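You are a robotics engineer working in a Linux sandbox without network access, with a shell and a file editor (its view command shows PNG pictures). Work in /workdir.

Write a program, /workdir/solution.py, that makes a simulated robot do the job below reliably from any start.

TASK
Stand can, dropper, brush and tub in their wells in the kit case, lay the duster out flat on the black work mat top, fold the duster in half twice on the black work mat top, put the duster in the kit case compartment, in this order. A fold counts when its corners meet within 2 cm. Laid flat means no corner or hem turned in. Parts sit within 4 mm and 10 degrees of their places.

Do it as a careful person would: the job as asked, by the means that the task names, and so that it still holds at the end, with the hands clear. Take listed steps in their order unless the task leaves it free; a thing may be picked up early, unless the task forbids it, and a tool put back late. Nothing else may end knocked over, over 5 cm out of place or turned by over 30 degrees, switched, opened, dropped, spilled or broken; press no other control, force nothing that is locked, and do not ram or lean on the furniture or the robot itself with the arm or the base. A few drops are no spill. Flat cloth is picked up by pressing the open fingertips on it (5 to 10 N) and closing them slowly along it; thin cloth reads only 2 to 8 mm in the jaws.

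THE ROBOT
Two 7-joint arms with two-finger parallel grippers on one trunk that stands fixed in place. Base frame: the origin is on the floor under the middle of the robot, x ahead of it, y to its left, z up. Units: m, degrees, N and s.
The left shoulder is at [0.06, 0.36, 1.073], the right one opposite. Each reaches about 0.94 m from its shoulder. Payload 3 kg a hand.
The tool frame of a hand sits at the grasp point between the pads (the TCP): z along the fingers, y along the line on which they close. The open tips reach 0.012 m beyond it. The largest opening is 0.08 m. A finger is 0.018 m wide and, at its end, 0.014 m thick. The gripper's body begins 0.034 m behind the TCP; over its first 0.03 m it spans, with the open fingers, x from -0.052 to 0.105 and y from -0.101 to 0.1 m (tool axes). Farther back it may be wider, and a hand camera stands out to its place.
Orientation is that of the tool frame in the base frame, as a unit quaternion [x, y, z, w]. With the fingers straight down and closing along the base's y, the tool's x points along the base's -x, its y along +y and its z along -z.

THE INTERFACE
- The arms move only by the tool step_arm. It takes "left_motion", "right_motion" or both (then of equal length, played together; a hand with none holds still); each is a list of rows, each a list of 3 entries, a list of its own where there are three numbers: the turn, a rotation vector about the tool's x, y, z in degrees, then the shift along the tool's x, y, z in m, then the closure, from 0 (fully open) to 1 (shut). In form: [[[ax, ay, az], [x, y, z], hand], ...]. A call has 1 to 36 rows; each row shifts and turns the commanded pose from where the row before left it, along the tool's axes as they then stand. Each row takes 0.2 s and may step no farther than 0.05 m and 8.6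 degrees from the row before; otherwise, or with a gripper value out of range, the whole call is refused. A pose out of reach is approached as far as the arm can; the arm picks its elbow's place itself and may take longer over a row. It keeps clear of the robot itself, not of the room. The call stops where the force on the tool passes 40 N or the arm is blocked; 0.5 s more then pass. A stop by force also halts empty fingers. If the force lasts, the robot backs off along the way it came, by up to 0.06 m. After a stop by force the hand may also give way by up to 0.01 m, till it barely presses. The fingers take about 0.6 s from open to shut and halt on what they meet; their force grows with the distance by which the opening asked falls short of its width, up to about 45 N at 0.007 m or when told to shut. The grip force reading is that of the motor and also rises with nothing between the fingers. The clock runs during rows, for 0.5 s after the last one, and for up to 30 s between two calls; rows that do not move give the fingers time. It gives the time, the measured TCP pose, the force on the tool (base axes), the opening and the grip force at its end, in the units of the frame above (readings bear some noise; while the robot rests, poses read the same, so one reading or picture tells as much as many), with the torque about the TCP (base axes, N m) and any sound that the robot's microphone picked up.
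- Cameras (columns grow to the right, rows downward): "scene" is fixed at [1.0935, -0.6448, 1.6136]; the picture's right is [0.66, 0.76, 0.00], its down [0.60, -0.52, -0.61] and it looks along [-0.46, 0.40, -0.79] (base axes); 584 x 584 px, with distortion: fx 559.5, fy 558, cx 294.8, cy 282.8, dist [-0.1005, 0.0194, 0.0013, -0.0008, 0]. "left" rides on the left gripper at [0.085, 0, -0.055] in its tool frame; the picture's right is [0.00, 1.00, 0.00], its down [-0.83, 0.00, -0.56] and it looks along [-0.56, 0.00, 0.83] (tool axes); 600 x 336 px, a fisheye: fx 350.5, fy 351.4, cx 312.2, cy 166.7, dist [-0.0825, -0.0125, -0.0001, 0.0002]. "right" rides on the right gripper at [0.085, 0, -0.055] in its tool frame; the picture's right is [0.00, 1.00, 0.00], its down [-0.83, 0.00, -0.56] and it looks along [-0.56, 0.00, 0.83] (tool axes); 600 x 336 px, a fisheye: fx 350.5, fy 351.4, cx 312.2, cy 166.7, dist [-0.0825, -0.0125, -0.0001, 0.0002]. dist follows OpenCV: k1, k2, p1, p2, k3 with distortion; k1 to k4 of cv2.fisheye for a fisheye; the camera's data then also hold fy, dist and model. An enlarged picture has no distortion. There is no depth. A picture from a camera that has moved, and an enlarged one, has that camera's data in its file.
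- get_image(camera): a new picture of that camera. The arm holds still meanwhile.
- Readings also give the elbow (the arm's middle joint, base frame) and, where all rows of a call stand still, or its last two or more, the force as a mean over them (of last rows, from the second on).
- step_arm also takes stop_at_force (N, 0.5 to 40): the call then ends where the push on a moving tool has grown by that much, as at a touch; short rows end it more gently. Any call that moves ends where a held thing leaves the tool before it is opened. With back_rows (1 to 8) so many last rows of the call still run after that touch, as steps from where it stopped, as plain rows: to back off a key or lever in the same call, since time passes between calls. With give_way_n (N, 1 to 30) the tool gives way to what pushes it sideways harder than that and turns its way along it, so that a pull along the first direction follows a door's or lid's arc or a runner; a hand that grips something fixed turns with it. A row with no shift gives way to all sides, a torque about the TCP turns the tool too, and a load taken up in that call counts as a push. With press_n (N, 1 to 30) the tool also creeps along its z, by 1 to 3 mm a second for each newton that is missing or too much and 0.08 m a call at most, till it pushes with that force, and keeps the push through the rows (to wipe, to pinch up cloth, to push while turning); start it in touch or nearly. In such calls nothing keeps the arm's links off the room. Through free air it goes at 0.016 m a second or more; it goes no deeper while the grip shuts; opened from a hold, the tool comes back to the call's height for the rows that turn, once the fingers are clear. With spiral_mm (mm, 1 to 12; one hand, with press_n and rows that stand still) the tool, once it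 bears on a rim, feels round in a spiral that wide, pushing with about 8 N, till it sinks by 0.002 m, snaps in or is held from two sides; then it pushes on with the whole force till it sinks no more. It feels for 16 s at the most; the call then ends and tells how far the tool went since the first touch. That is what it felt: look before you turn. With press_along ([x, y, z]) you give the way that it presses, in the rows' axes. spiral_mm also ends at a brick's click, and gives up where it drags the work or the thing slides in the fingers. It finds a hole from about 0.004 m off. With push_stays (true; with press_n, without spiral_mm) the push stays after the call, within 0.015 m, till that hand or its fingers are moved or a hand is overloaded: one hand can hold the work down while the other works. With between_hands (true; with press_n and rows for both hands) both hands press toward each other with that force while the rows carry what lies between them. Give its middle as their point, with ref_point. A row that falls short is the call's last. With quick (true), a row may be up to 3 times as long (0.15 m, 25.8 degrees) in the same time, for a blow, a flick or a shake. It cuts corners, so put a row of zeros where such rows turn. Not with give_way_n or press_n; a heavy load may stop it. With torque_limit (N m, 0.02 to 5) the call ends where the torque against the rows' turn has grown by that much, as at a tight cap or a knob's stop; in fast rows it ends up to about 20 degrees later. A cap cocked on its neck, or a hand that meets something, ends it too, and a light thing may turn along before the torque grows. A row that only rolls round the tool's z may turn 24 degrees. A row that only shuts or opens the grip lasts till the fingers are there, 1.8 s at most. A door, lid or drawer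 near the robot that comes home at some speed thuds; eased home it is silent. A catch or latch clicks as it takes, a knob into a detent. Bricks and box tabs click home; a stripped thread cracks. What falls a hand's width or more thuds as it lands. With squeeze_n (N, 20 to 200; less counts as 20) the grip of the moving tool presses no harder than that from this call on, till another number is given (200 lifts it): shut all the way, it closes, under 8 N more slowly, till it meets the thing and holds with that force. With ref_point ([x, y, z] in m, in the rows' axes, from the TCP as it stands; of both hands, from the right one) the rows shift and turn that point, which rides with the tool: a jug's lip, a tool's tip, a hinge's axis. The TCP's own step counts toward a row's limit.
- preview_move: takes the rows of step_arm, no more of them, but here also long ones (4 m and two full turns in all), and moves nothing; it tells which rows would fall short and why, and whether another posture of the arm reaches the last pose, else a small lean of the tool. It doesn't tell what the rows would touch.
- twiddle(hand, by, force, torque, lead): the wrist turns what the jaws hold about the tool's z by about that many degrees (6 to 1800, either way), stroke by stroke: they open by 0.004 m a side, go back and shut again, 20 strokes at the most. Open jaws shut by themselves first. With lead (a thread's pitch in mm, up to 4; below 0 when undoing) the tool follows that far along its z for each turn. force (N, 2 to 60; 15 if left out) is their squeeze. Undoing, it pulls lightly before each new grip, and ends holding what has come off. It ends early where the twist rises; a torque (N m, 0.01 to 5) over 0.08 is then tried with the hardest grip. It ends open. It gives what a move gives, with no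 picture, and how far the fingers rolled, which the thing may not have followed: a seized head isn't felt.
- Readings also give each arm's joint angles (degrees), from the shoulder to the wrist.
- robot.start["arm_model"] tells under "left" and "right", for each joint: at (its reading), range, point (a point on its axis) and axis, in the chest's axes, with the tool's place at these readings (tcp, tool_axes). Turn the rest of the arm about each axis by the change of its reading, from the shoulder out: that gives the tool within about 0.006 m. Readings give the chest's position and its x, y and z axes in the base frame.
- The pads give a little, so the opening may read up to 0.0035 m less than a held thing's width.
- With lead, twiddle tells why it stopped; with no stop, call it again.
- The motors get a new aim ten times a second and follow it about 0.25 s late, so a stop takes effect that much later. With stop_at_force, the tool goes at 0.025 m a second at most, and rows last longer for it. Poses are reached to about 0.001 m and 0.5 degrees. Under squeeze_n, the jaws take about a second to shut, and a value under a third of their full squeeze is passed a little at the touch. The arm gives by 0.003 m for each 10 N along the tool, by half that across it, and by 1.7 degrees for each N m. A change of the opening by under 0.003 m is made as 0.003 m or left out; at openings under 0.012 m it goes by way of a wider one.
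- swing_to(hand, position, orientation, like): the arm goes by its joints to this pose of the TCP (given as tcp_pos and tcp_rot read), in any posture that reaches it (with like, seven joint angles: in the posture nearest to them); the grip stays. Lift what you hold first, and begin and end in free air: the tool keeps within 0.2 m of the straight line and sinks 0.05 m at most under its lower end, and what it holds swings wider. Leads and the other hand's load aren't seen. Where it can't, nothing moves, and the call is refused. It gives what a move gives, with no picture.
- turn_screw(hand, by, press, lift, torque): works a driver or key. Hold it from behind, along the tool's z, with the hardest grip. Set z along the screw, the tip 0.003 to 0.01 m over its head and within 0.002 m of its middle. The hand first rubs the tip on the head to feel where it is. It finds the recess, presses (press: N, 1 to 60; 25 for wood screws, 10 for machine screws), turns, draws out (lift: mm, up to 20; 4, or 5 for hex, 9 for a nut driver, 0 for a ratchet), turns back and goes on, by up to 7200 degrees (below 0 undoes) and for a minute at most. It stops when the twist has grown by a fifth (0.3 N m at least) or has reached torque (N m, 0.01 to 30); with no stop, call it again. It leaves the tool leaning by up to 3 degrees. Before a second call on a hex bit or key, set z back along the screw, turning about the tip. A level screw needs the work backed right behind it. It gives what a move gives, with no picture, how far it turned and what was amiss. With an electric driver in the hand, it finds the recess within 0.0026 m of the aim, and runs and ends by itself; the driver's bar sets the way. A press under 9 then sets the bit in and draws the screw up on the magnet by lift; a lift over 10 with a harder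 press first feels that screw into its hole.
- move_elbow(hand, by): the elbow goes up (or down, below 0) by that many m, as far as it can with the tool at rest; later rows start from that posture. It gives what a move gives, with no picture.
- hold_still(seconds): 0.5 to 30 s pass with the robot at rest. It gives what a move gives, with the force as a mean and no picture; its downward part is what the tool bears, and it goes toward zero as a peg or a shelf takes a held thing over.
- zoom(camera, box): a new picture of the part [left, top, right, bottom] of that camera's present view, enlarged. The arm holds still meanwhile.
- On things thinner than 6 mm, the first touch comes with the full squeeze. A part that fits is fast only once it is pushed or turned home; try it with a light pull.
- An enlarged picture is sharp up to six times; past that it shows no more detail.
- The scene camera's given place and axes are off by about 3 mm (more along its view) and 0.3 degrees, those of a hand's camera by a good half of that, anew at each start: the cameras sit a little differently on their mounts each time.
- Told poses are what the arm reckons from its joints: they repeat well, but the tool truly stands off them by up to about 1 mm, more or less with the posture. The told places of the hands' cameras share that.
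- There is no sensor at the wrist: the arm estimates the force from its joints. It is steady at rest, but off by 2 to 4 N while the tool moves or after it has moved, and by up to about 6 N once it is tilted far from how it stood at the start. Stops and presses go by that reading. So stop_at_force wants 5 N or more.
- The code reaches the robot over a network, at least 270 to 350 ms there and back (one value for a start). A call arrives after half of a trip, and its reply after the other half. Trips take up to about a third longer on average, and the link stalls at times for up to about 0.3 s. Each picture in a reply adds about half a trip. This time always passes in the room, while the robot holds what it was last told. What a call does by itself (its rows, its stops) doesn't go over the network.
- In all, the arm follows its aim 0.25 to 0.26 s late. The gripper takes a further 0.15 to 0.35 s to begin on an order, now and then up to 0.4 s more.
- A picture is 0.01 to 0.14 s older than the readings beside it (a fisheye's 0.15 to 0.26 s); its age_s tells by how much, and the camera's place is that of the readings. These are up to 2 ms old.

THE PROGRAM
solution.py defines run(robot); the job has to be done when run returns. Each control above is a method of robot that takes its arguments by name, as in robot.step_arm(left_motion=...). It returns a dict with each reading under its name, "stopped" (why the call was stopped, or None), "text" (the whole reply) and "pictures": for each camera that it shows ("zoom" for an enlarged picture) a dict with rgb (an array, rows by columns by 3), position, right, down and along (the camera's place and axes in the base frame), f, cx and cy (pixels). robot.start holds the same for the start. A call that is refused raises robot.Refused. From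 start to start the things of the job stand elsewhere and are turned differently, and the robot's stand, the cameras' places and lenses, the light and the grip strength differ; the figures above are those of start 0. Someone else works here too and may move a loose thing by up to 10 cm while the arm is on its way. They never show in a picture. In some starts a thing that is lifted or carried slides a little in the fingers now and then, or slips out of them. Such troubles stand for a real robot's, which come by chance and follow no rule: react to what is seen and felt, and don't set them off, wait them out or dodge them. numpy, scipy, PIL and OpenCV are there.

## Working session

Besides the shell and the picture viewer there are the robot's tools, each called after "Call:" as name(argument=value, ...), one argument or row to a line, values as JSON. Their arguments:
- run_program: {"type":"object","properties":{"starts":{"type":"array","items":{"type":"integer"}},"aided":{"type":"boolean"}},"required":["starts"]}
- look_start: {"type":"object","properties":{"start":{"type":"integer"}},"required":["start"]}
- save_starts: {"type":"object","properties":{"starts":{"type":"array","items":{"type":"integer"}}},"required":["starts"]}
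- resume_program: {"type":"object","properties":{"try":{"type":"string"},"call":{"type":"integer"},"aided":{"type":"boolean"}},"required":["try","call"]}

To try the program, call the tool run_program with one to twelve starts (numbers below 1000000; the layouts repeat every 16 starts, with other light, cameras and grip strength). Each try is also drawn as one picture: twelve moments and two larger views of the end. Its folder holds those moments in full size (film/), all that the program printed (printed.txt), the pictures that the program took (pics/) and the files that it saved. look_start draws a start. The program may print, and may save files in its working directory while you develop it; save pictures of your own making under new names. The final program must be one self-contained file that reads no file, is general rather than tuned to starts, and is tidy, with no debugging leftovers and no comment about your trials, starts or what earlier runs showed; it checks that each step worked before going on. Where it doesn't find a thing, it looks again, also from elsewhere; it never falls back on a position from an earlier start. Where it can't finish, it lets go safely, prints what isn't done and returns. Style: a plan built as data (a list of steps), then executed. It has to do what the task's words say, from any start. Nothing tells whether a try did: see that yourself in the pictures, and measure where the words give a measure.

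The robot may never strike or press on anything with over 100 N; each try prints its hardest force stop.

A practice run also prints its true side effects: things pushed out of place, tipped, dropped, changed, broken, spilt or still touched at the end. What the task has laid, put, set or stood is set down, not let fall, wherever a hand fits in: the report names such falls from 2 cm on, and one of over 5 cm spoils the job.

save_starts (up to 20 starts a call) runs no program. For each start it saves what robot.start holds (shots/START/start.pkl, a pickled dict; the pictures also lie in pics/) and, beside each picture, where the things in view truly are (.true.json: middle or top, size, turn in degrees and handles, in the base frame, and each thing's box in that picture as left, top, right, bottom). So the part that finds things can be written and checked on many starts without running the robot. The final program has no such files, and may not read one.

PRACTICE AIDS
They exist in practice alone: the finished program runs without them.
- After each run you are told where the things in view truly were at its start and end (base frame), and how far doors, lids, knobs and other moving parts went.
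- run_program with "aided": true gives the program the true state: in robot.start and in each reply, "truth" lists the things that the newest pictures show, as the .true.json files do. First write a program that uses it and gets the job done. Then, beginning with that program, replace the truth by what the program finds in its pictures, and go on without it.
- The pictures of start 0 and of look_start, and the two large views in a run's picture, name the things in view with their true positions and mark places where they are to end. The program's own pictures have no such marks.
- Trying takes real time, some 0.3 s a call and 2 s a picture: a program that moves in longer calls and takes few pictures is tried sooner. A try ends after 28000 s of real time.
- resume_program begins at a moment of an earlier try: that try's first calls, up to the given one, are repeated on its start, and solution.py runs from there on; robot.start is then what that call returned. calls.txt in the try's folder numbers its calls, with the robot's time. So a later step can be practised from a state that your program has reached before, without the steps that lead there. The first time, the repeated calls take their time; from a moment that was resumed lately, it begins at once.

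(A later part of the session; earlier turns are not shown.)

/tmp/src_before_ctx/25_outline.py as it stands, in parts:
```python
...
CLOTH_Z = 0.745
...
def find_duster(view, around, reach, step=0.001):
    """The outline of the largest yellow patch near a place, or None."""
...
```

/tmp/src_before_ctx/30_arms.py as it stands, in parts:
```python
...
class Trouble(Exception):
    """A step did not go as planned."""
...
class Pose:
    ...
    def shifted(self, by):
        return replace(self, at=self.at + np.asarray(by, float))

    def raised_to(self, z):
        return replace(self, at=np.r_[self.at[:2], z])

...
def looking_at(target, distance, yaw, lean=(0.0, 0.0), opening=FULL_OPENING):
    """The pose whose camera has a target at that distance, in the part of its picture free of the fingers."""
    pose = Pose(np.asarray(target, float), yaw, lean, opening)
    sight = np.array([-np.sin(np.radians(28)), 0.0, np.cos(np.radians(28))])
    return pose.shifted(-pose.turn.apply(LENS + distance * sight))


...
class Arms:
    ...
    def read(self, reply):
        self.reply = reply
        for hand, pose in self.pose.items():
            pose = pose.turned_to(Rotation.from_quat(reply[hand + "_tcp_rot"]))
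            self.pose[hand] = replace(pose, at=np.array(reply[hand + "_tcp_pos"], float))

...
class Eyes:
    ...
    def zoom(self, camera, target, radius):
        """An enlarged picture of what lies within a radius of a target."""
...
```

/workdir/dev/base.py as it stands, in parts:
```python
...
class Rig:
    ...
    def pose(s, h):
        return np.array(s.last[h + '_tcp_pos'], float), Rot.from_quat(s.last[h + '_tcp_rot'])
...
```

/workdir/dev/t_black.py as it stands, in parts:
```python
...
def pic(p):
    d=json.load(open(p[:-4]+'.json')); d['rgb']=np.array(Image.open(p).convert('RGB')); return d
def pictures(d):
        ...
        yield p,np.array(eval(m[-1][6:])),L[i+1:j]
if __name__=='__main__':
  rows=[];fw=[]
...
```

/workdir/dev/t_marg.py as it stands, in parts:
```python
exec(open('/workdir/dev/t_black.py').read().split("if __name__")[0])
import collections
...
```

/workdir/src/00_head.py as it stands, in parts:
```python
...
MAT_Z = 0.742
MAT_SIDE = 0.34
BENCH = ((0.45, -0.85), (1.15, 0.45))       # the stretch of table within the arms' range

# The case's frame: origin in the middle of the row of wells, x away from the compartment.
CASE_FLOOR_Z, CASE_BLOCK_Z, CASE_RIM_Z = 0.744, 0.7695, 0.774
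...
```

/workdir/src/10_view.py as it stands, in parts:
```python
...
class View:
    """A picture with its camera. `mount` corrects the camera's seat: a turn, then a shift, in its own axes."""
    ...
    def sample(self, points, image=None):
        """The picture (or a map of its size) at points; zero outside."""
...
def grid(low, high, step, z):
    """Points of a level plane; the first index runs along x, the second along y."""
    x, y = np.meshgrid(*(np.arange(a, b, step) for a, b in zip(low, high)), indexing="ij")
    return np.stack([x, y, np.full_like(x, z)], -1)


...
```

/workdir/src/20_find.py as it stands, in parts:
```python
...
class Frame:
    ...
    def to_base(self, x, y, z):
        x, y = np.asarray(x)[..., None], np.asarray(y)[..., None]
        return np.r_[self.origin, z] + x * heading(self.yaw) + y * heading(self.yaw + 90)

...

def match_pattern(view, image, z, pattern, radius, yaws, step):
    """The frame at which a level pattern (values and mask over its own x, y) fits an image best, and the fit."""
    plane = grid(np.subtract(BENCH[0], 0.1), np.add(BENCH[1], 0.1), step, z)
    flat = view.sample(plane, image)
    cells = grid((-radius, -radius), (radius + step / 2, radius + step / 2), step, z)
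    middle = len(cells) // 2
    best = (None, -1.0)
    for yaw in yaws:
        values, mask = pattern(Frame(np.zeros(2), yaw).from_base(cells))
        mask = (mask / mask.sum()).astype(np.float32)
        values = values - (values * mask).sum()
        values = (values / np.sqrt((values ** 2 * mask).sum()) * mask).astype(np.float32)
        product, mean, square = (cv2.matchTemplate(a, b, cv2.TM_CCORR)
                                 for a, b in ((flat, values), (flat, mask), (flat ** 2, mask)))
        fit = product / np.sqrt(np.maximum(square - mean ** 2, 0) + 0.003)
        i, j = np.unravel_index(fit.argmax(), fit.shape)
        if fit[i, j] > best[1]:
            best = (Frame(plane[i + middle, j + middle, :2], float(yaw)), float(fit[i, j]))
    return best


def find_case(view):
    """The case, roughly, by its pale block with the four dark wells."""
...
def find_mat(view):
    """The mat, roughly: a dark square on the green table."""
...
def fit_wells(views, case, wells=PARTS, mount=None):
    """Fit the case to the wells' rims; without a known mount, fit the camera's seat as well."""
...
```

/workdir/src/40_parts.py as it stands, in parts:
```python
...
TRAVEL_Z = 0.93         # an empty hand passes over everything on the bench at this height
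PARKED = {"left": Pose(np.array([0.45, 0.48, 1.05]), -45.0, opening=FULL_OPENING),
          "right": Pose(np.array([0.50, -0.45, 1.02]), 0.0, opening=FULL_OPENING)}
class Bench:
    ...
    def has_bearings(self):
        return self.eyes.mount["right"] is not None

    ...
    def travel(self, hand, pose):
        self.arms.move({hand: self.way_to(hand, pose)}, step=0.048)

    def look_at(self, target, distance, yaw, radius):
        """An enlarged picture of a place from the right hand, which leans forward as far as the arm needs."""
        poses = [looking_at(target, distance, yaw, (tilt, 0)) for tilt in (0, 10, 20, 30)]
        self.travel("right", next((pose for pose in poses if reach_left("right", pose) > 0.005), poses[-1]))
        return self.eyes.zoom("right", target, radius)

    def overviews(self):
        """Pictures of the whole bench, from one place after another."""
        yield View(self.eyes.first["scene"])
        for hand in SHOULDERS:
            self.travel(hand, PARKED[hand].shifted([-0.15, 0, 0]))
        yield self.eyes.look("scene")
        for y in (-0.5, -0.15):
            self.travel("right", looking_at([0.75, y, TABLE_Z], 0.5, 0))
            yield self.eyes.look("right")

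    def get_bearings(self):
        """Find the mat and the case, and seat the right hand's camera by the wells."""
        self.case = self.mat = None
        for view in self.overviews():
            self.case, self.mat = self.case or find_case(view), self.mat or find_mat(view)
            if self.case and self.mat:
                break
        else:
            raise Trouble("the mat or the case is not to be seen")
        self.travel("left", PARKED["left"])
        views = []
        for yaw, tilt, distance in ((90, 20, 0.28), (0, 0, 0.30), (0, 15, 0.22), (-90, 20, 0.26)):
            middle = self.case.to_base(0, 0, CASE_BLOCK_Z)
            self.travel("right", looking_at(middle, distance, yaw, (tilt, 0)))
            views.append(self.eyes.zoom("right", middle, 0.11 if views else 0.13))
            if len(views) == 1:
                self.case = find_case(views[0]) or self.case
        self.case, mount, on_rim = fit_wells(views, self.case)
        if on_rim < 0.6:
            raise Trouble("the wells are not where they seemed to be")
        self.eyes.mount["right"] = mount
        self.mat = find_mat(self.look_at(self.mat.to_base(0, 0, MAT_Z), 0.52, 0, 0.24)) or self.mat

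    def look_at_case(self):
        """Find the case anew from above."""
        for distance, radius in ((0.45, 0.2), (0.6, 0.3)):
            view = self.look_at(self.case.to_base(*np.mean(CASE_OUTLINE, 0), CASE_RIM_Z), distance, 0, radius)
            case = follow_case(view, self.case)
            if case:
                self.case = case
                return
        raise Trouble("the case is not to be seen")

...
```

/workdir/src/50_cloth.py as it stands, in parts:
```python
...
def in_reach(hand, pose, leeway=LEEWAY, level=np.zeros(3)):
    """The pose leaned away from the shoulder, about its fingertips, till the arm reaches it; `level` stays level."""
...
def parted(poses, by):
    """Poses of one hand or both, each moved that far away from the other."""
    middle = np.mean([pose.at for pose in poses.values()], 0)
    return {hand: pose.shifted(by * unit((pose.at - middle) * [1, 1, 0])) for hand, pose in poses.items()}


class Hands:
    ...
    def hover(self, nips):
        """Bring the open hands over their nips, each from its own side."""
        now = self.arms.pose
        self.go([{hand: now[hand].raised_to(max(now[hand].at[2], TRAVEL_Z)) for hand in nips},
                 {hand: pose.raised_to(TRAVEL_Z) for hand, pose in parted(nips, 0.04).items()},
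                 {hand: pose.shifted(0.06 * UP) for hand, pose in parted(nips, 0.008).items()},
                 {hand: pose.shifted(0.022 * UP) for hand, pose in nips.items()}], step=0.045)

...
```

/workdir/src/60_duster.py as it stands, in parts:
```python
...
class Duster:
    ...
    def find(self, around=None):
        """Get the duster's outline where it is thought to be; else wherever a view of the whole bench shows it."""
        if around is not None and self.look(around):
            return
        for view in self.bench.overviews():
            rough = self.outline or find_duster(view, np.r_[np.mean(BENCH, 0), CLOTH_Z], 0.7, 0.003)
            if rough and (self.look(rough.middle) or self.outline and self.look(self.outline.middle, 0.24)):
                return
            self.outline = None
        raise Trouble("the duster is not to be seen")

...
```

Call:
run_program(
  starts=[208,209,210,211,212,213,214,215,216,217,218,221],
)

```text
start 208: the program ran to its end; ended at 532 s after 235 calls; force stops 0; side effects: none; picture: runs/082_start208/film.png
truly, at the start (base frame, m): spray can middle [0.677, -0.42, 0.794], turned 55.0 degrees; oil dropper middle [0.837, -0.4, 0.777], turned 15.0 degrees; dusting brush middle [0.759, -0.408, 0.785], turned 17.0 degrees; swab tub middle [0.906, -0.482, 0.779], turned 120.0 degrees; duster middle [0.677, 0.079, 0.756], its own corners [[0.595, 0.172, 0.746], [0.572, -0.01, 0.745], [0.782, -0.013, 0.745], [0.787, 0.168, 0.745]], 54% lying open; black work mat top top [0.73, -0.195, 0.742], turned -90.0 degrees; kit case compartment top [0.675, -0.567, 0.744], turned -90.0 degrees; rag dish middle [0.68, 0.079, 0.751], turned -91.0 degrees; new battery middle [0.62, 0.238, 0.771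], turned -82.0 degrees; thick lens middle [0.718, 0.31, 0.85], turned -90.0 degrees; reflector cup middle [0.718, 0.31, 0.833], turned -90.0 degrees; lantern head middle [0.718, 0.31, 0.825], turned -90.0 degrees; lantern body middle [0.718, 0.31, 0.769], turned -90.0 degrees; sponge middle [0.2, -0.72, 0.776]; scrap tray middle [0.862, 0.21, 0.755], turned -90.0 degrees; kit case middle [0.71, -0.567, 0.757], turned -90.0 degrees
truly, at the end (base frame, m): spray can middle [0.8, -0.495, 0.798], turned 56.0 degrees; oil dropper middle [0.799, -0.539, 0.781], turned -40.0 degrees; dusting brush middle [0.798, -0.581, 0.789], turned 77.0 degrees; swab tub middle [0.799, -0.633, 0.783], turned -170.0 degrees; duster middle [0.677, -0.562, 0.748], its own corners [[0.745, -0.501, 0.746], [0.742, -0.502, 0.745], [0.72, -0.485, 0.748], [0.736, -0.491, 0.747]], 29% lying open; black work mat top top [0.73, -0.195, 0.742], turned -90.0 degrees; kit case compartment top [0.674, -0.566, 0.744], turned -90.0 degrees; thick lens middle [0.718, 0.31, 0.85], turned -90.0 degrees; kit case middle [0.709, -0.566, 0.757], turned -90.0 degrees; lantern head middle [0.718, 0.31, 0.825], turned -90.0 degrees; new battery middle [0.62, 0.238, 0.771], turned -82.0 degrees; lantern body middle [0.718, 0.31, 0.769], turned -90.0 degrees
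stand the dropper in its well: stopped in row 18 (right hand): the held thing left the tool
all done
w3.6/4.2 w2.0

start 209: the program ran to its end; ended at 357 s after 154 calls; force stops 0; side effects: none; picture: runs/082_start209/film.png
truly, at the start (base frame, m): spray can middle [0.773, -0.356, 0.794], turned -177.0 degrees; oil dropper middle [0.687, -0.364, 0.777], turned 154.0 degrees; dusting brush middle [0.614, -0.33, 0.786], turned 77.0 degrees; swab tub middle [0.942, -0.356, 0.779], turned -161.0 degrees; duster middle [0.738, 0.13, 0.756], its own corners [[0.653, 0.221, 0.746], [0.634, 0.039, 0.745], [0.844, 0.04, 0.745], [0.845, 0.221, 0.745]], 54% lying open; black work mat top top [0.78, -0.145, 0.742], turned -90.0 degrees; kit case compartment top [0.725, -0.517, 0.744], turned -90.0 degrees
truly, at the end (base frame, m): spray can middle [0.851, -0.445, 0.798], turned -178.0 degrees; oil dropper middle [0.85, -0.491, 0.781], turned 135.0 degrees; dusting brush middle [0.851, -0.531, 0.789], turned 118.0 degrees; swab tub middle [0.849, -0.586, 0.783], turned -120.0 degrees; duster middle [0.739, -0.141, 0.744], its own corners [[0.849, -0.032, 0.743], [0.758, -0.285, 0.744], [0.75, -0.288, 0.743], [0.841, -0.035, 0.743]], 53% lying open; black work mat top top [0.78, -0.145, 0.742], turned -90.0 degrees; kit case compartment top [0.725, -0.517, 0.744], turned -90.0 degrees; thick lens middle [0.768, 0.36, 0.85], turned -90.0 degrees; reflector cup middle [0.768, 0.36, 0.833], turned -90.0 degrees; new battery middle [0.67, 0.288, 0.771], turned -82.0 degrees; lantern head middle [0.768, 0.36, 0.825], turned -90.0 degrees; kit case middle [0.76, -0.518, 0.757], turned -90.0 degrees; sponge middle [0.25, -0.67, 0.776]; lantern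 body middle [0.768, 0.36, 0.769], turned -90.0 degrees
fold the duster again: the left arm fell short
fold the duster again: the left arm fell short
fold the duster again: the left arm fell short
fold the duster again: the left arm fell short
not done: fold the duster again; put the duster in the compartment
w59.7/58.9 w58.6/57.7 w58.6/60.3 w58.3/58.3

start 210: the program ran to its end; ended at 389 s after 162 calls; force stops 0; side effects: none; picture: runs/082_start210/film.png
truly, at the start (base frame, m): spray can middle [0.912, -0.381, 0.794], turned 56.0 degrees; oil dropper middle [0.584, -0.354, 0.777], turned -126.0 degrees; dusting brush middle [0.648, -0.38, 0.785], turned 71.0 degrees; swab tub middle [0.821, -0.34, 0.779], turned -124.0 degrees; duster middle [0.682, 0.126, 0.756], its own corners [[0.601, 0.22, 0.746], [0.575, 0.038, 0.745], [0.785, 0.032, 0.745], [0.793, 0.213, 0.745]], 53% lying open; black work mat top top [0.73, -0.145, 0.742], turned -90.0 degrees; kit case compartment top [0.675, -0.517, 0.744], turned -90.0 degrees; rag dish middle [0.685, 0.125, 0.751], turned -92.0 degrees; new battery middle [0.62, 0.288, 0.771], turned -82.0 degrees
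truly, at the end (base frame, m): spray can middle [0.8, -0.444, 0.798], turned 56.0 degrees; oil dropper middle [0.8, -0.491, 0.781], turned -66.0 degrees; dusting brush middle [0.8, -0.531, 0.789], turned 101.0 degrees; swab tub middle [0.8, -0.586, 0.783], turned -94.0 degrees; duster middle [0.681, -0.516, 0.748], its own corners [[0.748, -0.446, 0.745], [0.741, -0.454, 0.745], [0.737, -0.452, 0.747], [0.739, -0.445, 0.748]], 27% lying open; black work mat top top [0.73, -0.145, 0.742], turned -90.0 degrees; kit case compartment top [0.675, -0.517, 0.744], turned -90.0 degrees; thick lens middle [0.718, 0.36, 0.85], turned -90.0 degrees; reflector cup middle [0.718, 0.36, 0.833], turned -90.0 degrees; lantern head middle [0.718, 0.36, 0.825], turned -90.0 degrees; kit case middle [0.71, -0.517, 0.757], turned -90.0 degrees; new battery middle [0.62, 0.288, 0.771], turned -82.0 degrees; lantern body middle [0.718, 0.36, 0.769], turned -90.0 degrees; sponge middle [0.2, -0.67, 0.776]
all done
w3.8/4.1 w4.1

start 211: the program ran to its end; ended at 49 s after 22 calls; force stops 0; side effects: none; picture: runs/082_start211/film.png
truly, at the start (base frame, m): spray can middle [0.933, -0.355, 0.794], turned -153.0 degrees; oil dropper middle [0.583, -0.359, 0.777], turned -29.0 degrees; dusting brush middle [0.645, -0.38, 0.785], turned -97.0 degrees; swab tub middle [0.722, -0.35, 0.779], turned -81.0 degrees; duster middle [0.676, 0.133, 0.756], its own corners [[0.591, 0.223, 0.746], [0.574, 0.04, 0.745], [0.784, 0.044, 0.745], [0.783, 0.225, 0.745]], 55% lying open; black work mat top top [0.73, -0.145, 0.742], turned -90.0 degrees; kit case compartment top [0.675, -0.517, 0.744], turned -90.0 degrees; rag dish middle [0.679, 0.133, 0.751], turned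 -89.0 degrees; new battery middle [0.62, 0.288, 0.771], turned -82.0 degrees; thick lens middle [0.718, 0.36, 0.85], turned -90.0 degrees; reflector cup middle [0.718, 0.36, 0.833], turned -90.0 degrees; lantern head middle [0.718, 0.36, 0.825], turned -90.0 degrees; kit case middle [0.71, -0.517, 0.757], turned -90.0 degrees
truly, at the end (base frame, m): spray can middle [0.933, -0.355, 0.794], turned -153.0 degrees; oil dropper middle [0.583, -0.359, 0.777], turned -29.0 degrees; dusting brush middle [0.645, -0.38, 0.785], turned -97.0 degrees; swab tub middle [0.722, -0.35, 0.779], turned -81.0 degrees; duster middle [0.676, 0.133, 0.756], its own corners [[0.591, 0.223, 0.746], [0.574, 0.04, 0.745], [0.784, 0.044, 0.745], [0.783, 0.225, 0.745]], 55% lying open; black work mat top top [0.73, -0.145, 0.742], turned -90.0 degrees; kit case compartment top [0.675, -0.517, 0.744], turned -90.0 degrees; thick lens middle [0.718, 0.36, 0.85], turned -90.0 degrees; reflector cup middle [0.718, 0.36, 0.833], turned -90.0 degrees; lantern head middle [0.718, 0.36, 0.825], turned -90.0 degrees; kit case middle [0.71, -0.517, 0.757], turned -90.0 degrees; new battery middle [0.62, 0.288, 0.771], turned -82.0 degrees; lantern body middle [0.718, 0.36, 0.769], turned -90.0 degrees; sponge middle [0.2, -0.67, 0.776]
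find the mat and the case: the right arm fell short
find the mat and the case: the right arm fell short
find the mat and the case: the right arm fell short
not done: find the mat and the case; stand the can in its well; stand the dropper in its well; stand the brush in its well; stand the tub in its well; open the duster out on the mat; lay the duster flat; fold the duster once; fold the duster again; put the duster in the compartment

start 212: the program ran to its end; ended at 437 s after 198 calls; force stops 0; side effects: none; picture: runs/082_start212/film.png
truly, at the start (base frame, m): spray can middle [0.896, -0.428, 0.794], turned 105.0 degrees; oil dropper middle [0.709, -0.367, 0.777], turned 77.0 degrees; dusting brush middle [0.78, -0.343, 0.785], turned 126.0 degrees; swab tub middle [0.847, -0.353, 0.779], turned 93.0 degrees; duster middle [0.672, 0.145, 0.756], its own corners [[0.592, 0.24, 0.746], [0.564, 0.058, 0.745], [0.774, 0.051, 0.745], [0.784, 0.231, 0.745]], 54% lying open; black work mat top top [0.73, -0.145, 0.742], turned -90.0 degrees; kit case compartment top [0.675, -0.517, 0.744], turned -90.0 degrees; rag dish middle [0.674, 0.145, 0.751], turned -92.0 degrees; new battery middle [0.62, 0.288, 0.771], turned -82.0 degrees; sponge middle [0.2, -0.67, 0.776]; kit case middle [0.71, -0.517, 0.757], turned -90.0 degrees; thick lens middle [0.718, 0.36, 0.85], turned -90.0 degrees
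truly, at the end (base frame, m): spray can middle [0.799, -0.447, 0.798], turned 103.0 degrees; oil dropper middle [0.8, -0.491, 0.781], turned 176.0 degrees; dusting brush middle [0.798, -0.531, 0.789], turned 135.0 degrees; swab tub middle [0.8, -0.586, 0.783], turned 123.0 degrees; duster middle [0.682, -0.526, 0.748], its own corners [[0.763, -0.476, 0.745], [0.747, -0.465, 0.745], [0.721, -0.442, 0.747], [0.746, -0.467, 0.747]], 30% lying open; black work mat top top [0.73, -0.145, 0.742], turned -90.0 degrees; kit case compartment top [0.674, -0.517, 0.744], turned -90.0 degrees; thick lens middle [0.718, 0.36, 0.85], turned -90.0 degrees; reflector cup middle [0.718, 0.36, 0.833], turned -90.0 degrees; lantern head middle [0.718, 0.36, 0.825], turned -90.0 degrees; light puck middle [0.718, 0.36, 0.826], turned -90.0 degrees; kit case middle [0.709, -0.517, 0.757], turned -90.0 degrees; new battery middle [0.62, 0.288, 0.771], turned -82.0 degrees; lantern body middle [0.718, 0.36, 0.769], turned -90.0 degrees; sponge middle [0.2, -0.67, 0.776]
stand the can in its well: stopped in row 5 (right hand): the held thing left the tool
all done
w3.1/3.9 w6.6

start 213: the program ran to its end; ended at 495 s after 217 calls; force stops 0; side effects: none; picture: runs/082_start213/film.png
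truly, at the start (base frame, m): spray can middle [0.881, -0.376, 0.794], turned 160.0 degrees; oil dropper middle [0.586, -0.354, 0.777], turned 40.0 degrees; dusting brush middle [0.667, -0.329, 0.786], turned -104.0 degrees; swab tub middle [0.732, -0.362, 0.779], turned -95.0 degrees; duster middle [0.668, 0.14, 0.756], its own corners [[0.582, 0.23, 0.746], [0.566, 0.047, 0.745], [0.776, 0.052, 0.745], [0.774, 0.233, 0.745]], 54% lying open; black work mat top top [0.73, -0.145, 0.742], turned -90.0 degrees; kit case compartment top [0.675, -0.517, 0.744], turned -90.0 degrees; rag dish middle [0.67, 0.14, 0.751], turned -89.0 degrees; kit case middle [0.71, -0.517, 0.757], turned -90.0 degrees; new battery middle [0.62, 0.288, 0.771], turned -82.0 degrees; thick lens middle [0.718, 0.36, 0.85], turned -90.0 degrees; reflector cup middle [0.718, 0.36, 0.833], turned -90.0 degrees; lantern head middle [0.718, 0.36, 0.825], turned -90.0 degrees
truly, at the end (base frame, m): spray can middle [0.799, -0.446, 0.798], turned 159.0 degrees; oil dropper middle [0.8, -0.49, 0.781], turned 101.0 degrees; dusting brush middle [0.799, -0.532, 0.789], turned -2.0 degrees; swab tub middle [0.8, -0.585, 0.783], turned -55.0 degrees; duster middle [0.689, -0.525, 0.749], its own corners [[0.76, -0.467, 0.746], [0.757, -0.466, 0.745], [0.745, -0.452, 0.75], [0.752, -0.468, 0.747]], 27% lying open; black work mat top top [0.73, -0.145, 0.742], turned -90.0 degrees; kit case compartment top [0.675, -0.517, 0.744], turned -90.0 degrees; thick lens middle [0.718, 0.36, 0.85], turned -90.0 degrees; lantern head middle [0.718, 0.36, 0.825], turned -90.0 degrees; kit case middle [0.71, -0.517, 0.757], turned -90.0 degrees; new battery middle [0.62, 0.288, 0.771], turned -82.0 degrees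; lantern body middle [0.718, 0.36, 0.769], turned -90.0 degrees; sponge middle [0.2, -0.67, 0.776]
stand the brush in its well: stopped in row 4 (right hand): the held thing left the tool
stand the brush in its well: stopped in row 6 (right hand): the held thing left the tool
all done
w3.2/3.8 w3.8

start 214: the program ran to its end; ended at 861 s after 360 calls; force stops 0; side effects: none; picture: runs/082_start214/film.png
truly, at the start (base frame, m): spray can middle [0.936, -0.42, 0.794], turned 52.0 degrees; oil dropper middle [0.615, -0.37, 0.777], turned -17.0 degrees; dusting brush middle [0.557, -0.382, 0.785], turned -79.0 degrees; swab tub middle [0.767, -0.352, 0.779], turned 163.0 degrees; duster middle [0.676, 0.136, 0.756], its own corners [[0.582, 0.217, 0.746], [0.584, 0.033, 0.745], [0.793, 0.06, 0.745], [0.773, 0.24, 0.745]], 54% lying open; black work mat top top [0.73, -0.145, 0.742], turned -90.0 degrees; kit case compartment top [0.675, -0.517, 0.744], turned -90.0 degrees; rag dish middle [0.679, 0.136, 0.751], turned -83.0 degrees; new battery middle [0.62, 0.288, 0.771], turned -82.0 degrees; kit case middle [0.71, -0.517, 0.757], turned -90.0 degrees; thick lens middle [0.718, 0.36, 0.85], turned -90.0 degrees; reflector cup middle [0.718, 0.36, 0.833], turned -90.0 degrees; lantern head middle [0.718, 0.36, 0.825], turned -90.0 degrees; scrap tray middle [0.862, 0.26, 0.755], turned -90.0 degrees; lantern body middle [0.718, 0.36, 0.769], turned -90.0 degrees
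truly, at the end (base frame, m): spray can middle [0.802, -0.446, 0.798], turned 68.0 degrees; oil dropper middle [0.804, -0.491, 0.781], turned 25.0 degrees; dusting brush middle [0.804, -0.532, 0.789], turned 95.0 degrees; swab tub middle [0.805, -0.587, 0.783], turned -39.0 degrees; duster middle [0.681, -0.514, 0.748], its own corners [[0.742, -0.451, 0.745], [0.74, -0.452, 0.745], [0.727, -0.439, 0.745], [0.733, -0.438, 0.747]], 28% lying open; black work mat top top [0.73, -0.145, 0.742], turned -90.0 degrees; kit case compartment top [0.68, -0.52, 0.744], turned -89.0 degrees; thick lens middle [0.718, 0.36, 0.85], turned -90.0 degrees; lantern head middle [0.718, 0.36, 0.825], turned -90.0 degrees; kit case middle [0.715, -0.52, 0.757], turned -89.0 degrees; new battery middle [0.62, 0.288, 0.771], turned -82.0 degrees; lantern body middle [0.718, 0.36, 0.769], turned -90.0 degrees; sponge middle [0.2, -0.67, 0.776]
stand the can in its well: stopped in row 4 (right hand): the held thing left the tool
stand the dropper in its well: stopped in row 6 (right hand): the held thing left the tool
stand the brush in its well: stopped in row 10 (right hand): the held thing left the tool
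stand the tub in its well: stopped in row 12 (right hand): the held thing left the tool
stand the tub in its well: ommanded pose now lies on the row's line, as far along as the tool got
stand the tub in its well: stopped in row 4 (right hand): the held thing left the tool
stand the tub in its well: stopped in row 5 (right hand): the held thing left the tool
all done
w3.6/4.0 w2.2

start 215: the program ran to its end; ended at 393 s after 180 calls; force stops 0; side effects: none; picture: runs/082_start215/film.png
truly, at the start (base frame, m): spray can middle [0.898, -0.437, 0.794], turned -59.0 degrees; oil dropper middle [0.555, -0.325, 0.777], turned 127.0 degrees; dusting brush middle [0.614, -0.372, 0.785], turned -38.0 degrees; swab tub middle [0.821, -0.338, 0.779], turned 123.0 degrees; duster middle [0.67, 0.126, 0.756], its own corners [[0.59, 0.221, 0.746], [0.562, 0.039, 0.745], [0.772, 0.032, 0.745], [0.782, 0.213, 0.745]], 54% lying open; black work mat top top [0.73, -0.145, 0.742], turned -90.0 degrees; kit case compartment top [0.675, -0.517, 0.744], turned -90.0 degrees; rag dish middle [0.672, 0.126, 0.751], turned -92.0 degrees; kit case middle [0.71, -0.517, 0.757], turned -90.0 degrees; new battery middle [0.62, 0.288, 0.771], turned -82.0 degrees
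truly, at the end (base frame, m): spray can middle [0.8, -0.445, 0.798], turned -59.0 degrees; oil dropper middle [0.8, -0.492, 0.781], turned -170.0 degrees; dusting brush middle [0.799, -0.532, 0.789], turned 5.0 degrees; swab tub middle [0.8, -0.586, 0.783], turned 153.0 degrees; duster middle [0.678, -0.518, 0.748], its own corners [[0.749, -0.454, 0.745], [0.745, -0.46, 0.745], [0.738, -0.457, 0.747], [0.736, -0.448, 0.748]], 28% lying open; black work mat top top [0.73, -0.145, 0.742], turned -90.0 degrees; kit case compartment top [0.675, -0.517, 0.744], turned -90.0 degrees; thick lens middle [0.718, 0.36, 0.85], turned -90.0 degrees; reflector cup middle [0.718, 0.36, 0.833], turned -90.0 degrees; lantern head middle [0.718, 0.36, 0.825], turned -90.0 degrees; light puck middle [0.718, 0.36, 0.826], turned -90.0 degrees; kit case middle [0.71, -0.517, 0.757], turned -90.0 degrees; new battery middle [0.62, 0.288, 0.771], turned -82.0 degrees; lantern body middle [0.718, 0.36, 0.769], turned -90.0 degrees; sponge middle [0.2, -0.67, 0.776]
stand the brush in its well: stopped in row 5 (right hand): the held thing left the tool
all done
w3.5/3.8 w3.8

start 216: the program ran to its end; ended at 364 s after 162 calls; force stops 0; side effects: none; picture: runs/082_start216/film.png
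truly, at the start (base frame, m): spray can middle [0.843, -0.365, 0.794], turned -91.0 degrees; oil dropper middle [0.934, -0.329, 0.777], turned 92.0 degrees; dusting brush middle [0.694, -0.348, 0.785], turned 26.0 degrees; swab tub middle [0.785, -0.347, 0.779], turned -89.0 degrees; duster middle [0.676, 0.139, 0.756], its own corners [[0.595, 0.234, 0.746], [0.568, 0.053, 0.745], [0.778, 0.045, 0.745], [0.787, 0.226, 0.745]], 54% lying open; black work mat top top [0.73, -0.145, 0.742], turned -90.0 degrees; kit case compartment top [0.675, -0.517, 0.744], turned -90.0 degrees; kit case middle [0.71, -0.517, 0.757], turned -90.0 degrees; rag dish middle [0.678, 0.139, 0.751], turned -92.0 degrees; new battery middle [0.62, 0.288, 0.771], turned -82.0 degrees; thick lens middle [0.718, 0.36, 0.85], turned -90.0 degrees; reflector cup middle [0.718, 0.36, 0.833], turned -90.0 degrees; lantern head middle [0.718, 0.36, 0.825], turned -90.0 degrees
truly, at the end (base frame, m): spray can middle [0.799, -0.445, 0.798], turned -92.0 degrees; oil dropper middle [0.8, -0.491, 0.781], turned 172.0 degrees; dusting brush middle [0.799, -0.532, 0.789], turned 56.0 degrees; swab tub middle [0.799, -0.585, 0.783], turned -89.0 degrees; duster middle [0.675, -0.51, 0.749], its own corners [[0.744, -0.448, 0.745], [0.736, -0.449, 0.745], [0.726, -0.437, 0.747], [0.728, -0.435, 0.748]], 28% lying open; black work mat top top [0.73, -0.145, 0.742], turned -90.0 degrees; kit case compartment top [0.675, -0.517, 0.744], turned -90.0 degrees; thick lens middle [0.718, 0.36, 0.85], turned -90.0 degrees; reflector cup middle [0.718, 0.36, 0.833], turned -90.0 degrees; lantern head middle [0.718, 0.36, 0.825], turned -90.0 degrees; kit case middle [0.71, -0.517, 0.757], turned -90.0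 degrees; new battery middle [0.62, 0.288, 0.771], turned -82.0 degrees; lantern body middle [0.718, 0.36, 0.769], turned -90.0 degrees; sponge middle [0.2, -0.67, 0.776]
all done
w3.2/4.0 w2.2

start 217: the program ran to its end; ended at 368 s after 160 calls; force stops 0; side effects: none; picture: runs/082_start217/film.png
truly, at the start (base frame, m): spray can middle [0.809, -0.418, 0.794], turned -125.0 degrees; oil dropper middle [0.656, -0.413, 0.777], turned 51.0 degrees; dusting brush middle [0.703, -0.395, 0.785], turned -10.0 degrees; swab tub middle [0.919, -0.41, 0.779], turned 49.0 degrees; duster middle [0.673, 0.102, 0.756], its own corners [[0.594, 0.198, 0.746], [0.564, 0.017, 0.745], [0.774, 0.006, 0.745], [0.786, 0.187, 0.745]], 54% lying open; black work mat top top [0.73, -0.195, 0.742], turned -90.0 degrees; kit case compartment top [0.675, -0.567, 0.744], turned -90.0 degrees; new battery middle [0.62, 0.238, 0.771], turned -82.0 degrees; rag dish middle [0.676, 0.102, 0.751], turned -93.0 degrees
truly, at the end (base frame, m): spray can middle [0.8, -0.496, 0.798], turned -125.0 degrees; oil dropper middle [0.801, -0.54, 0.781], turned 111.0 degrees; dusting brush middle [0.8, -0.582, 0.789], turned 31.0 degrees; swab tub middle [0.801, -0.636, 0.783], turned 89.0 degrees; duster middle [0.674, -0.57, 0.749], its own corners [[0.734, -0.498, 0.747], [0.74, -0.514, 0.745], [0.733, -0.505, 0.746], [0.722, -0.493, 0.749]], 26% lying open; black work mat top top [0.73, -0.195, 0.742], turned -90.0 degrees; kit case compartment top [0.675, -0.567, 0.744], turned -90.0 degrees; thick lens middle [0.718, 0.31, 0.85], turned -90.0 degrees; kit case middle [0.71, -0.567, 0.757], turned -90.0 degrees; lantern head middle [0.718, 0.31,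 0.825], turned -90.0 degrees; new battery middle [0.62, 0.238, 0.771], turned -82.0 degrees; lantern body middle [0.718, 0.31, 0.769], turned -90.0 degrees
all done
w3.2/4.6 w3.8

start 218: the program ran to its end; ended at 344 s after 153 calls; force stops 0; side effects: none; picture: runs/082_start218/film.png
truly, at the start (base frame, m): spray can middle [0.74, -0.37, 0.794], turned -71.0 degrees; oil dropper middle [0.909, -0.355, 0.777], turned -5.0 degrees; dusting brush middle [0.658, -0.367, 0.785], turned 4.0 degrees; swab tub middle [0.585, -0.333, 0.78], turned -92.0 degrees; duster middle [0.673, 0.13, 0.756], its own corners [[0.594, 0.225, 0.746], [0.565, 0.044, 0.745], [0.775, 0.035, 0.745], [0.786, 0.216, 0.745]], 54% lying open; black work mat top top [0.73, -0.145, 0.742], turned -90.0 degrees; kit case compartment top [0.675, -0.517, 0.744], turned -90.0 degrees; rag dish middle [0.676, 0.13, 0.751], turned -93.0 degrees; new battery middle [0.62, 0.288, 0.771], turned -82.0 degrees; thick lens middle [0.718, 0.36, 0.85], turned -90.0 degrees; reflector cup middle [0.718, 0.36, 0.833], turned -90.0 degrees; lantern head middle [0.718, 0.36, 0.825], turned -90.0 degrees; kit case middle [0.71, -0.517, 0.757], turned -90.0 degrees; lantern body middle [0.718, 0.36, 0.769], turned -90.0 degrees; sponge middle [0.2, -0.67, 0.776]
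truly, at the end (base frame, m): spray can middle [0.8, -0.445, 0.798], turned -70.0 degrees; oil dropper middle [0.799, -0.491, 0.781], turned 57.0 degrees; dusting brush middle [0.799, -0.531, 0.789], turned 44.0 degrees; swab tub middle [0.8, -0.586, 0.783], turned -52.0 degrees; duster middle [0.683, -0.511, 0.748], its own corners [[0.749, -0.448, 0.745], [0.739, -0.447, 0.745], [0.729, -0.439, 0.747], [0.734, -0.433, 0.749]], 28% lying open; black work mat top top [0.73, -0.145, 0.742], turned -90.0 degrees; kit case compartment top [0.675, -0.517, 0.744], turned -90.0 degrees; thick lens middle [0.718, 0.36, 0.85], turned -90.0 degrees; reflector cup middle [0.718, 0.36, 0.833], turned -90.0 degrees; lantern head middle [0.718, 0.36, 0.825], turned -90.0 degrees; kit case middle [0.71, -0.517, 0.757], turned -90.0 degrees; new battery middle [0.62, 0.288, 0.771], turned -82.0 degrees; lantern body middle [0.718, 0.36, 0.769], turned -90.0 degrees; sponge middle [0.2, -0.67, 0.776]
all done
w3.8/3.8 w2.1

start 221: the program ran to its end; ended at 353 s after 155 calls; force stops 0; side effects: none; picture: runs/082_start221/film.png
truly, at the start (base frame, m): spray can middle [0.882, -0.387, 0.794], turned -176.0 degrees; oil dropper middle [0.614, -0.378, 0.777], turned 47.0 degrees; dusting brush middle [0.673, -0.355, 0.785], turned -101.0 degrees; swab tub middle [0.764, -0.35, 0.779], turned -75.0 degrees; duster middle [0.667, 0.151, 0.756], its own corners [[0.585, 0.244, 0.746], [0.561, 0.063, 0.745], [0.771, 0.059, 0.745], [0.777, 0.24, 0.745]], 54% lying open; black work mat top top [0.73, -0.145, 0.742], turned -90.0 degrees; kit case compartment top [0.675, -0.517, 0.744], turned -90.0 degrees; rag dish middle [0.67, 0.151, 0.751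], turned -91.0 degrees; new battery middle [0.62, 0.288, 0.771], turned -82.0 degrees; kit case middle [0.71, -0.517, 0.757], turned -90.0 degrees; thick lens middle [0.718, 0.36, 0.85], turned -90.0 degrees; reflector cup middle [0.718, 0.36, 0.833], turned -90.0 degrees; lantern head middle [0.718, 0.36, 0.825], turned -90.0 degrees; light puck middle [0.718, 0.36, 0.826], turned -90.0 degrees
truly, at the end (base frame, m): spray can middle [0.8, -0.447, 0.798], turned -176.0 degrees; oil dropper middle [0.8, -0.492, 0.781], turned 57.0 degrees; dusting brush middle [0.801, -0.533, 0.789], turned -70.0 degrees; swab tub middle [0.8, -0.586, 0.783], turned -6.0 degrees; duster middle [0.68, -0.52, 0.749], its own corners [[0.743, -0.449, 0.745], [0.737, -0.455, 0.745], [0.729, -0.452, 0.747], [0.732, -0.445, 0.748]], 27% lying open; black work mat top top [0.73, -0.145, 0.742], turned -90.0 degrees; kit case compartment top [0.675, -0.518, 0.744], turned -90.0 degrees; thick lens middle [0.718, 0.36, 0.85], turned -90.0 degrees; reflector cup middle [0.718, 0.36, 0.833], turned -90.0 degrees; lantern head middle [0.718, 0.36, 0.825], turned -90.0 degrees; light puck middle [0.718, 0.36, 0.826], turned -90.0 degrees; kit case middle [0.71, -0.518, 0.757], turned -90.0 degrees; new battery middle [0.62, 0.288, 0.771], turned -82.0 degrees; lantern body middle [0.718, 0.36, 0.769], turned -90.0 degrees; sponge middle [0.2, -0.67, 0.776]
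all done
w3.2/4.4 w3.2
```

```bash
cd /workdir; sed -n 1,22p runs/082_start211/log.txt | cut -c1-200; grep -n -A8 "===== fold the duster again" runs/082_start209/log.txt | cut -c1-330 | head -12; cat dev/sq.py
```

```text
===== find the mat and the case call 0
    find_case Frame(origin=array([0.875, 0.376]), yaw=-162.0)
    find_mat Frame(origin=array([ 0.73 , -0.142]), yaw=0.0)
#1 t=4.4 real=5 l10   | l [0.4506,0.4794,1.0509] F[-0.2,-3.8,-1.8] w0.08 g0.0 J[15,-26,-30,145,-15,59,-50]
#2 t=8.2 real=10 r17   | r [0.7277,0.1526,0.9827] F[-0.2,-0.1,-0.2] w0.08 g0.1 J[36,67,14,29,-23,74,-23]
    extra {'right hand out of reach, approached as far as the arm can': 'row 13 (row 13: the arm is stretched; short by 0.013 m and 1.0 degrees)'}
TROUBLE the right arm fell short
===== recover find the mat and the case call 2
#3 t=10.0 real=12 l1   | l [0.4501,0.48,1.0506] F[2.7,-0.9,-1.8] w0.08 g0.1 J[14,-26,-30,145,-15,59,-50]
#4 t=11.0 real=13 l1   | l [0.4499,0.48,1.0495] F[-0.2,-1.9,-0.3] w0.08 g0.0 J[14,-27,-30,146,-15,58,-50]
#5 t=12.1 real=14 r1   | r [0.7274,0.1527,0.9832] F[0.3,0.4,0.5] w0.08 g0.1 J[36,68,14,27,-23,74,-24]
#6 t=17.0 real=19 r14   | r [0.501,-0.4494,1.0197] F[0.0,-0.2,-0.2] w0.08 g0.0 J[-12,-13,1,141,0,52,-12]
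===== find the mat and the case call 6
    find_case Frame(origin=array([0.875, 0.376]), yaw=-162.0)
    find_mat Frame(origin=array([ 0.73 , -0.142]), yaw=0.0)
#7 t=18.7 real=21 l1   | l [0.4504,0.479,1.0502] F[-0.1,-2.3,0.9] w0.08 g0.1 J[15,-26,-30,145,-15,59,-50]
#8 t=23.2 real=27 r18   | r [0.7347,0.1464,0.9668] F[0.6,0.1,1.5] w0.08 g0.1 J[35,67,12,32,-22,71,-25]
    extra {'right hand out of reach, approached as far as the arm can': 'row 14 (row 14: the arm is stretched; short by 0.012 m and 1.0 degrees)'}
TROUBLE the right arm fell short
===== recover find the mat and the case call 8
#9 t=24.3 real=29 l1   | l [0.4505,0.4798,1.0504] F[1.1,-2.7,-0.4] w0.08 g0.2 J[15,-26,-30,145,-15,59,-50]
#10 t=25.3 real=30 l1   | l [0.45,0.4805,1.0499] F[1.6,-3.9,-1.9] w0.08 g0.1 J[14,-27,-30,146,-15,58,-50]
224:===== fold the duster again call 134
225-#135 t=298.7 real=532 l27,r27   | l [0.6392,-0.0925,0.9348] F[0.3,0.2,0.4] w0.0597 g0.0 J[24,34,16,99,-33,30,38] | r [0.8108,-0.1639,0.9437] F[0.4,-1.6,-2.0] w0.0589 g0.0 J[11,71,12,22,-6,94,-134]
226-    extra {'right hand out of reach, approached as far as the arm can': 'row 22 (row 22: the arm is stretched; short by 0.009 m and 4.0 degrees)'}
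227-TROUBLE the left arm fell short
228-===== recover fold the duster again call 135
229-#136 hold_still seconds=0.5
230-#137 t=306.2 real=539 l25,r25   | l [0.5186,0.2503,1.0381] F[-0.8,-0.2,-0.4] w0.0406 g0.0 J[-8,-12,21,136,5,55,-80] | r [0.5477,-0.1376,1.1316] F[-0.7,-1.0,-1.5] w0.0409 g0.0 J[26,-4,-1,114,0,70,25]
231-#138 zoom camera=right,box=[177, 18, 447, 288]
232-   JUDGE 3 3 0.496 107 None
233:===== fold the duster again call 138
234-#139 t=312.1 real=545 l27,r27   | l [0.6391,-0.0943,0.935] F[0.5,-0.3,0.1] w0.0586 g0.1 J[24,34,16,99,-33,29,38] | r [0.8113,-0.1636,0.9423] F[-0.8,-1.3,-0.6] w0.0577 g0.1 J[11,69,9,26,-3,92,-135]
235-    extra {'right hand out of reach, approached as far as the arm can': 'row 22 (row 22: the arm is stretched; short by 0.006 m and 3.0 degrees)'}
"""sq.py aim size cols run...: the first picture judged with that aim, cropped round the duster, true corners marked"""
import sys,glob,re,json,ast
import numpy as np, cv2
aim,size,cols=sys.argv[1],int(sys.argv[2]),int(sys.argv[3]); ims=[]
for run in sys.argv[4:]:
    L=open(f'/workdir/runs/{run}/log.txt').read().splitlines(); P=sorted(glob.glob(f'/workdir/runs/{run}/pics/*_zoom.png')); k=-1
    for i,l in enumerate(L):
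        if re.match(r'#\d+ zoom',l): k+=1
        if l.strip().startswith('JUDGE '+aim):
            C=np.array(json.loads(L[i+1][4:])['C']); J=json.load(open(P[k][:-3]+'json')); im=cv2.imread(P[k])
            A=np.array([J['right'],J['down'],J['along']]).T; o=np.array(J['position'])
            def pr(p): q=(np.array(p)-o)@A; return q[...,:2]/q[...,2:]*J['f']+[J['cx'],J['cy']]
            m=np.array(ast.literal_eval(l[l.index('{'):])['centre']); R=0.095 if aim!='3' else 0.16
            g=np.linspace(R,-R,size); X,Y=np.meshgrid(g+m[0],g+m[1],indexing='ij'); uv=pr(np.stack([X,Y,np.full_like(X,0.746)],-1)).astype(np.float32)
            im=cv2.remap(im,uv,None,cv2.INTER_CUBIC)
            for n,c in enumerate(C):
                p=(int((R-(c[1]-m[1]))/2/R*size),int((R-(c[0]-m[0]))/2/R*size)); cv2.circle(im,p,2,(0,0,255),-1); cv2.putText(im,str(n),(p[0]+3,p[1]-3),0,0.35,(255,0,255),1)
            cv2.putText(im,run[4:]+' %d'%(1e3*max(np.linalg.norm(a-b) for a in C for b in C)),(3,12),0,0.45,(255,255,255),1); ims.append(im); break
ims+= [np.zeros_like(ims[0])]*(-len(ims)%cols)
cv2.imwrite('/tmp/m.png',np.vstack([np.hstack(ims[i:i+cols]) for i in range(0,len(ims),cols)]))
```

```bash
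cd /workdir && python3 - <<'E'
def sub(f,a,b):
    s=open(f).read(); assert s.count(a)==1,(f,a,s.count(a)); open(f,'w').write(s.replace(a,b))
C='src/50_cloth.py'; P='src/40_parts.py'; F='src/20_find.py'
sub(C,"{hand: pose.raised_to(TRAVEL_Z) for hand, pose in parted(nips, 0.04).items()},","{hand: in_reach(hand, pose.raised_to(TRAVEL_Z)) for hand, pose in parted(nips, 0.04).items()},")
sub(P,'''        yield View(self.eyes.first["scene"])
''','')
s=open(P).read(); a=s.index("    def get_bearings(self):"); b=s.index("    def look_at_case(self):")
s=s[:a]+'''    def seat_camera(self, case):
        """Look at the wells from four sides, which places the case and the right hand's camera; tells whether it did."""
        views = []
        for yaw, tilt, distance in ((90, 20, 0.28), (0, 0, 0.30), (0, 15, 0.22), (-90, 20, 0.26)):
            middle = case.to_base(0, 0, CASE_BLOCK_Z)
            self.travel("right", looking_at(middle, distance, yaw, (tilt, 0)))
            views.append(self.eyes.zoom("right", middle, 0.11 if views else 0.13))
            if len(views) == 1:
                case = find_case(views[0]) or case
        case, mount, on_rim = fit_wells(views, case)
        if on_rim > 0.6:
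            self.case, self.eyes.mount["right"] = case, mount
        return self.has_bearings()

    def get_bearings(self):
        """Find the mat and the case: roughly from afar, then closely."""
        for view in self.overviews():
            case, self.mat = find_case(view), self.mat or find_mat(view)
            if case and self.mat and self.seat_camera(case):
                self.mat = find_mat(self.look_at(self.mat.to_base(0, 0, MAT_Z), 0.52, 0, 0.24)) or self.mat
                return
        raise Trouble("the mat or the case is not to be seen")

'''+s[b:]
open(P,'w').write(s)
sub(P,'''            self.travel(hand, PARKED[hand].shifted([-0.15, 0, 0]))''','''            self.travel(hand, PARKED[hand].shifted([-0.05, 0, 0]))''')
sub(F,'''def match_pattern(view, image, z, pattern, radius, yaws, step):
    """The frame at which a level pattern (values and mask over its own x, y) fits an image best, and the fit."""
    plane = grid(np.subtract(BENCH[0], 0.1), np.add(BENCH[1], 0.1), step, z)''','''def match_pattern(view, image, z, pattern, radius, yaws, step):
    """The frame at which a level pattern (values and mask over its own x, y) fits an image best, and the fit."""
    plane = grid(np.subtract(RIGHT_RANGE[0], radius), np.add(RIGHT_RANGE[1], radius), step, z)''')
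sub('src/00_head.py','''BENCH = ((0.45, -0.85), (1.15, 0.45))       # the stretch of table within the arms' range
''','''BENCH_MIDDLE = (0.8, -0.2)
RIGHT_RANGE = ((0.5, -0.8), (1.0, 0.0))     # the stretch of table where the right hand can work
''')
sub('src/60_duster.py',"np.r_[np.mean(BENCH, 0), CLOTH_Z]","np.r_[BENCH_MIDDLE, CLOTH_Z]")
E
cat > dev/sq2.py <<'E'
"""sq2.py aims size cols run...: top views round the duster (no truth needed)"""
exec(open('/workdir/dev/t_black.py').read().split("if __name__")[0])
aims,size,cols=sys.argv[1],int(sys.argv[2]),int(sys.argv[3]); ims=[]
for run in sys.argv[4:]:
    P=list(pictures('/workdir/runs/'+run))
    for aim in aims:
        c=[(p,m) for p,m,ls in P if any(l.strip().startswith('JUDGE '+aim) for l in ls)]
        if not c: continue
        v=View(pic(c[0][0]),c[0][1]); o=find_duster(v,np.array([0.72,-0.55 if aim=='5' else -0.17,0]),0.25); R=0.1 if aim in '45' else 0.165
        g=np.linspace(R,-R,size); X,Y=np.meshgrid(g+o.middle[0],g+o.middle[1],indexing='ij')
        im=np.clip(v.sample(np.stack([X,Y,np.full_like(X,0.746)],-1)),0,255).astype(np.uint8)[...,::-1].copy()
        cv2.putText(im,run[4:],(3,12),0,0.45,(255,255,255),1); ims.append(im)
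ims+= [np.zeros_like(ims[0])]*(-len(ims)%cols)
cv2.imwrite('/tmp/m.png',np.vstack([np.hstack(ims[i:i+cols]) for i in range(0,len(ims),cols)]))
E
python3 dev/sq2.py 345 300 6 082_start{208,210,212,213,214,215,216,217,218,221}
cat > /tmp/t3.py <<'E'
exec(open('/workdir/dev/t_black.py').read().split("if __name__")[0])
bad=0;n=0
for p in sorted(glob.glob('/workdir/runs/08[02]*/pics/000_scene.png')+glob.glob('/workdir/shots/*/pics/*scene.png')):
    v=View(pic(p)); c=find_case(v); m=find_mat(v); n+=1
    ok=c and m and np.linalg.norm(c.origin-m.origin-[0.069,-0.372])<0.03
    if not ok: print(p,c,m)
print(n)
E
python3 /tmp/t3.py
```

```text
/workdir/runs/082_start211/pics/000_scene.png Frame(origin=array([ 0.542, -0.131]), yaw=-180.0) Frame(origin=array([ 0.732, -0.14 ]), yaw=0.0)
46
```

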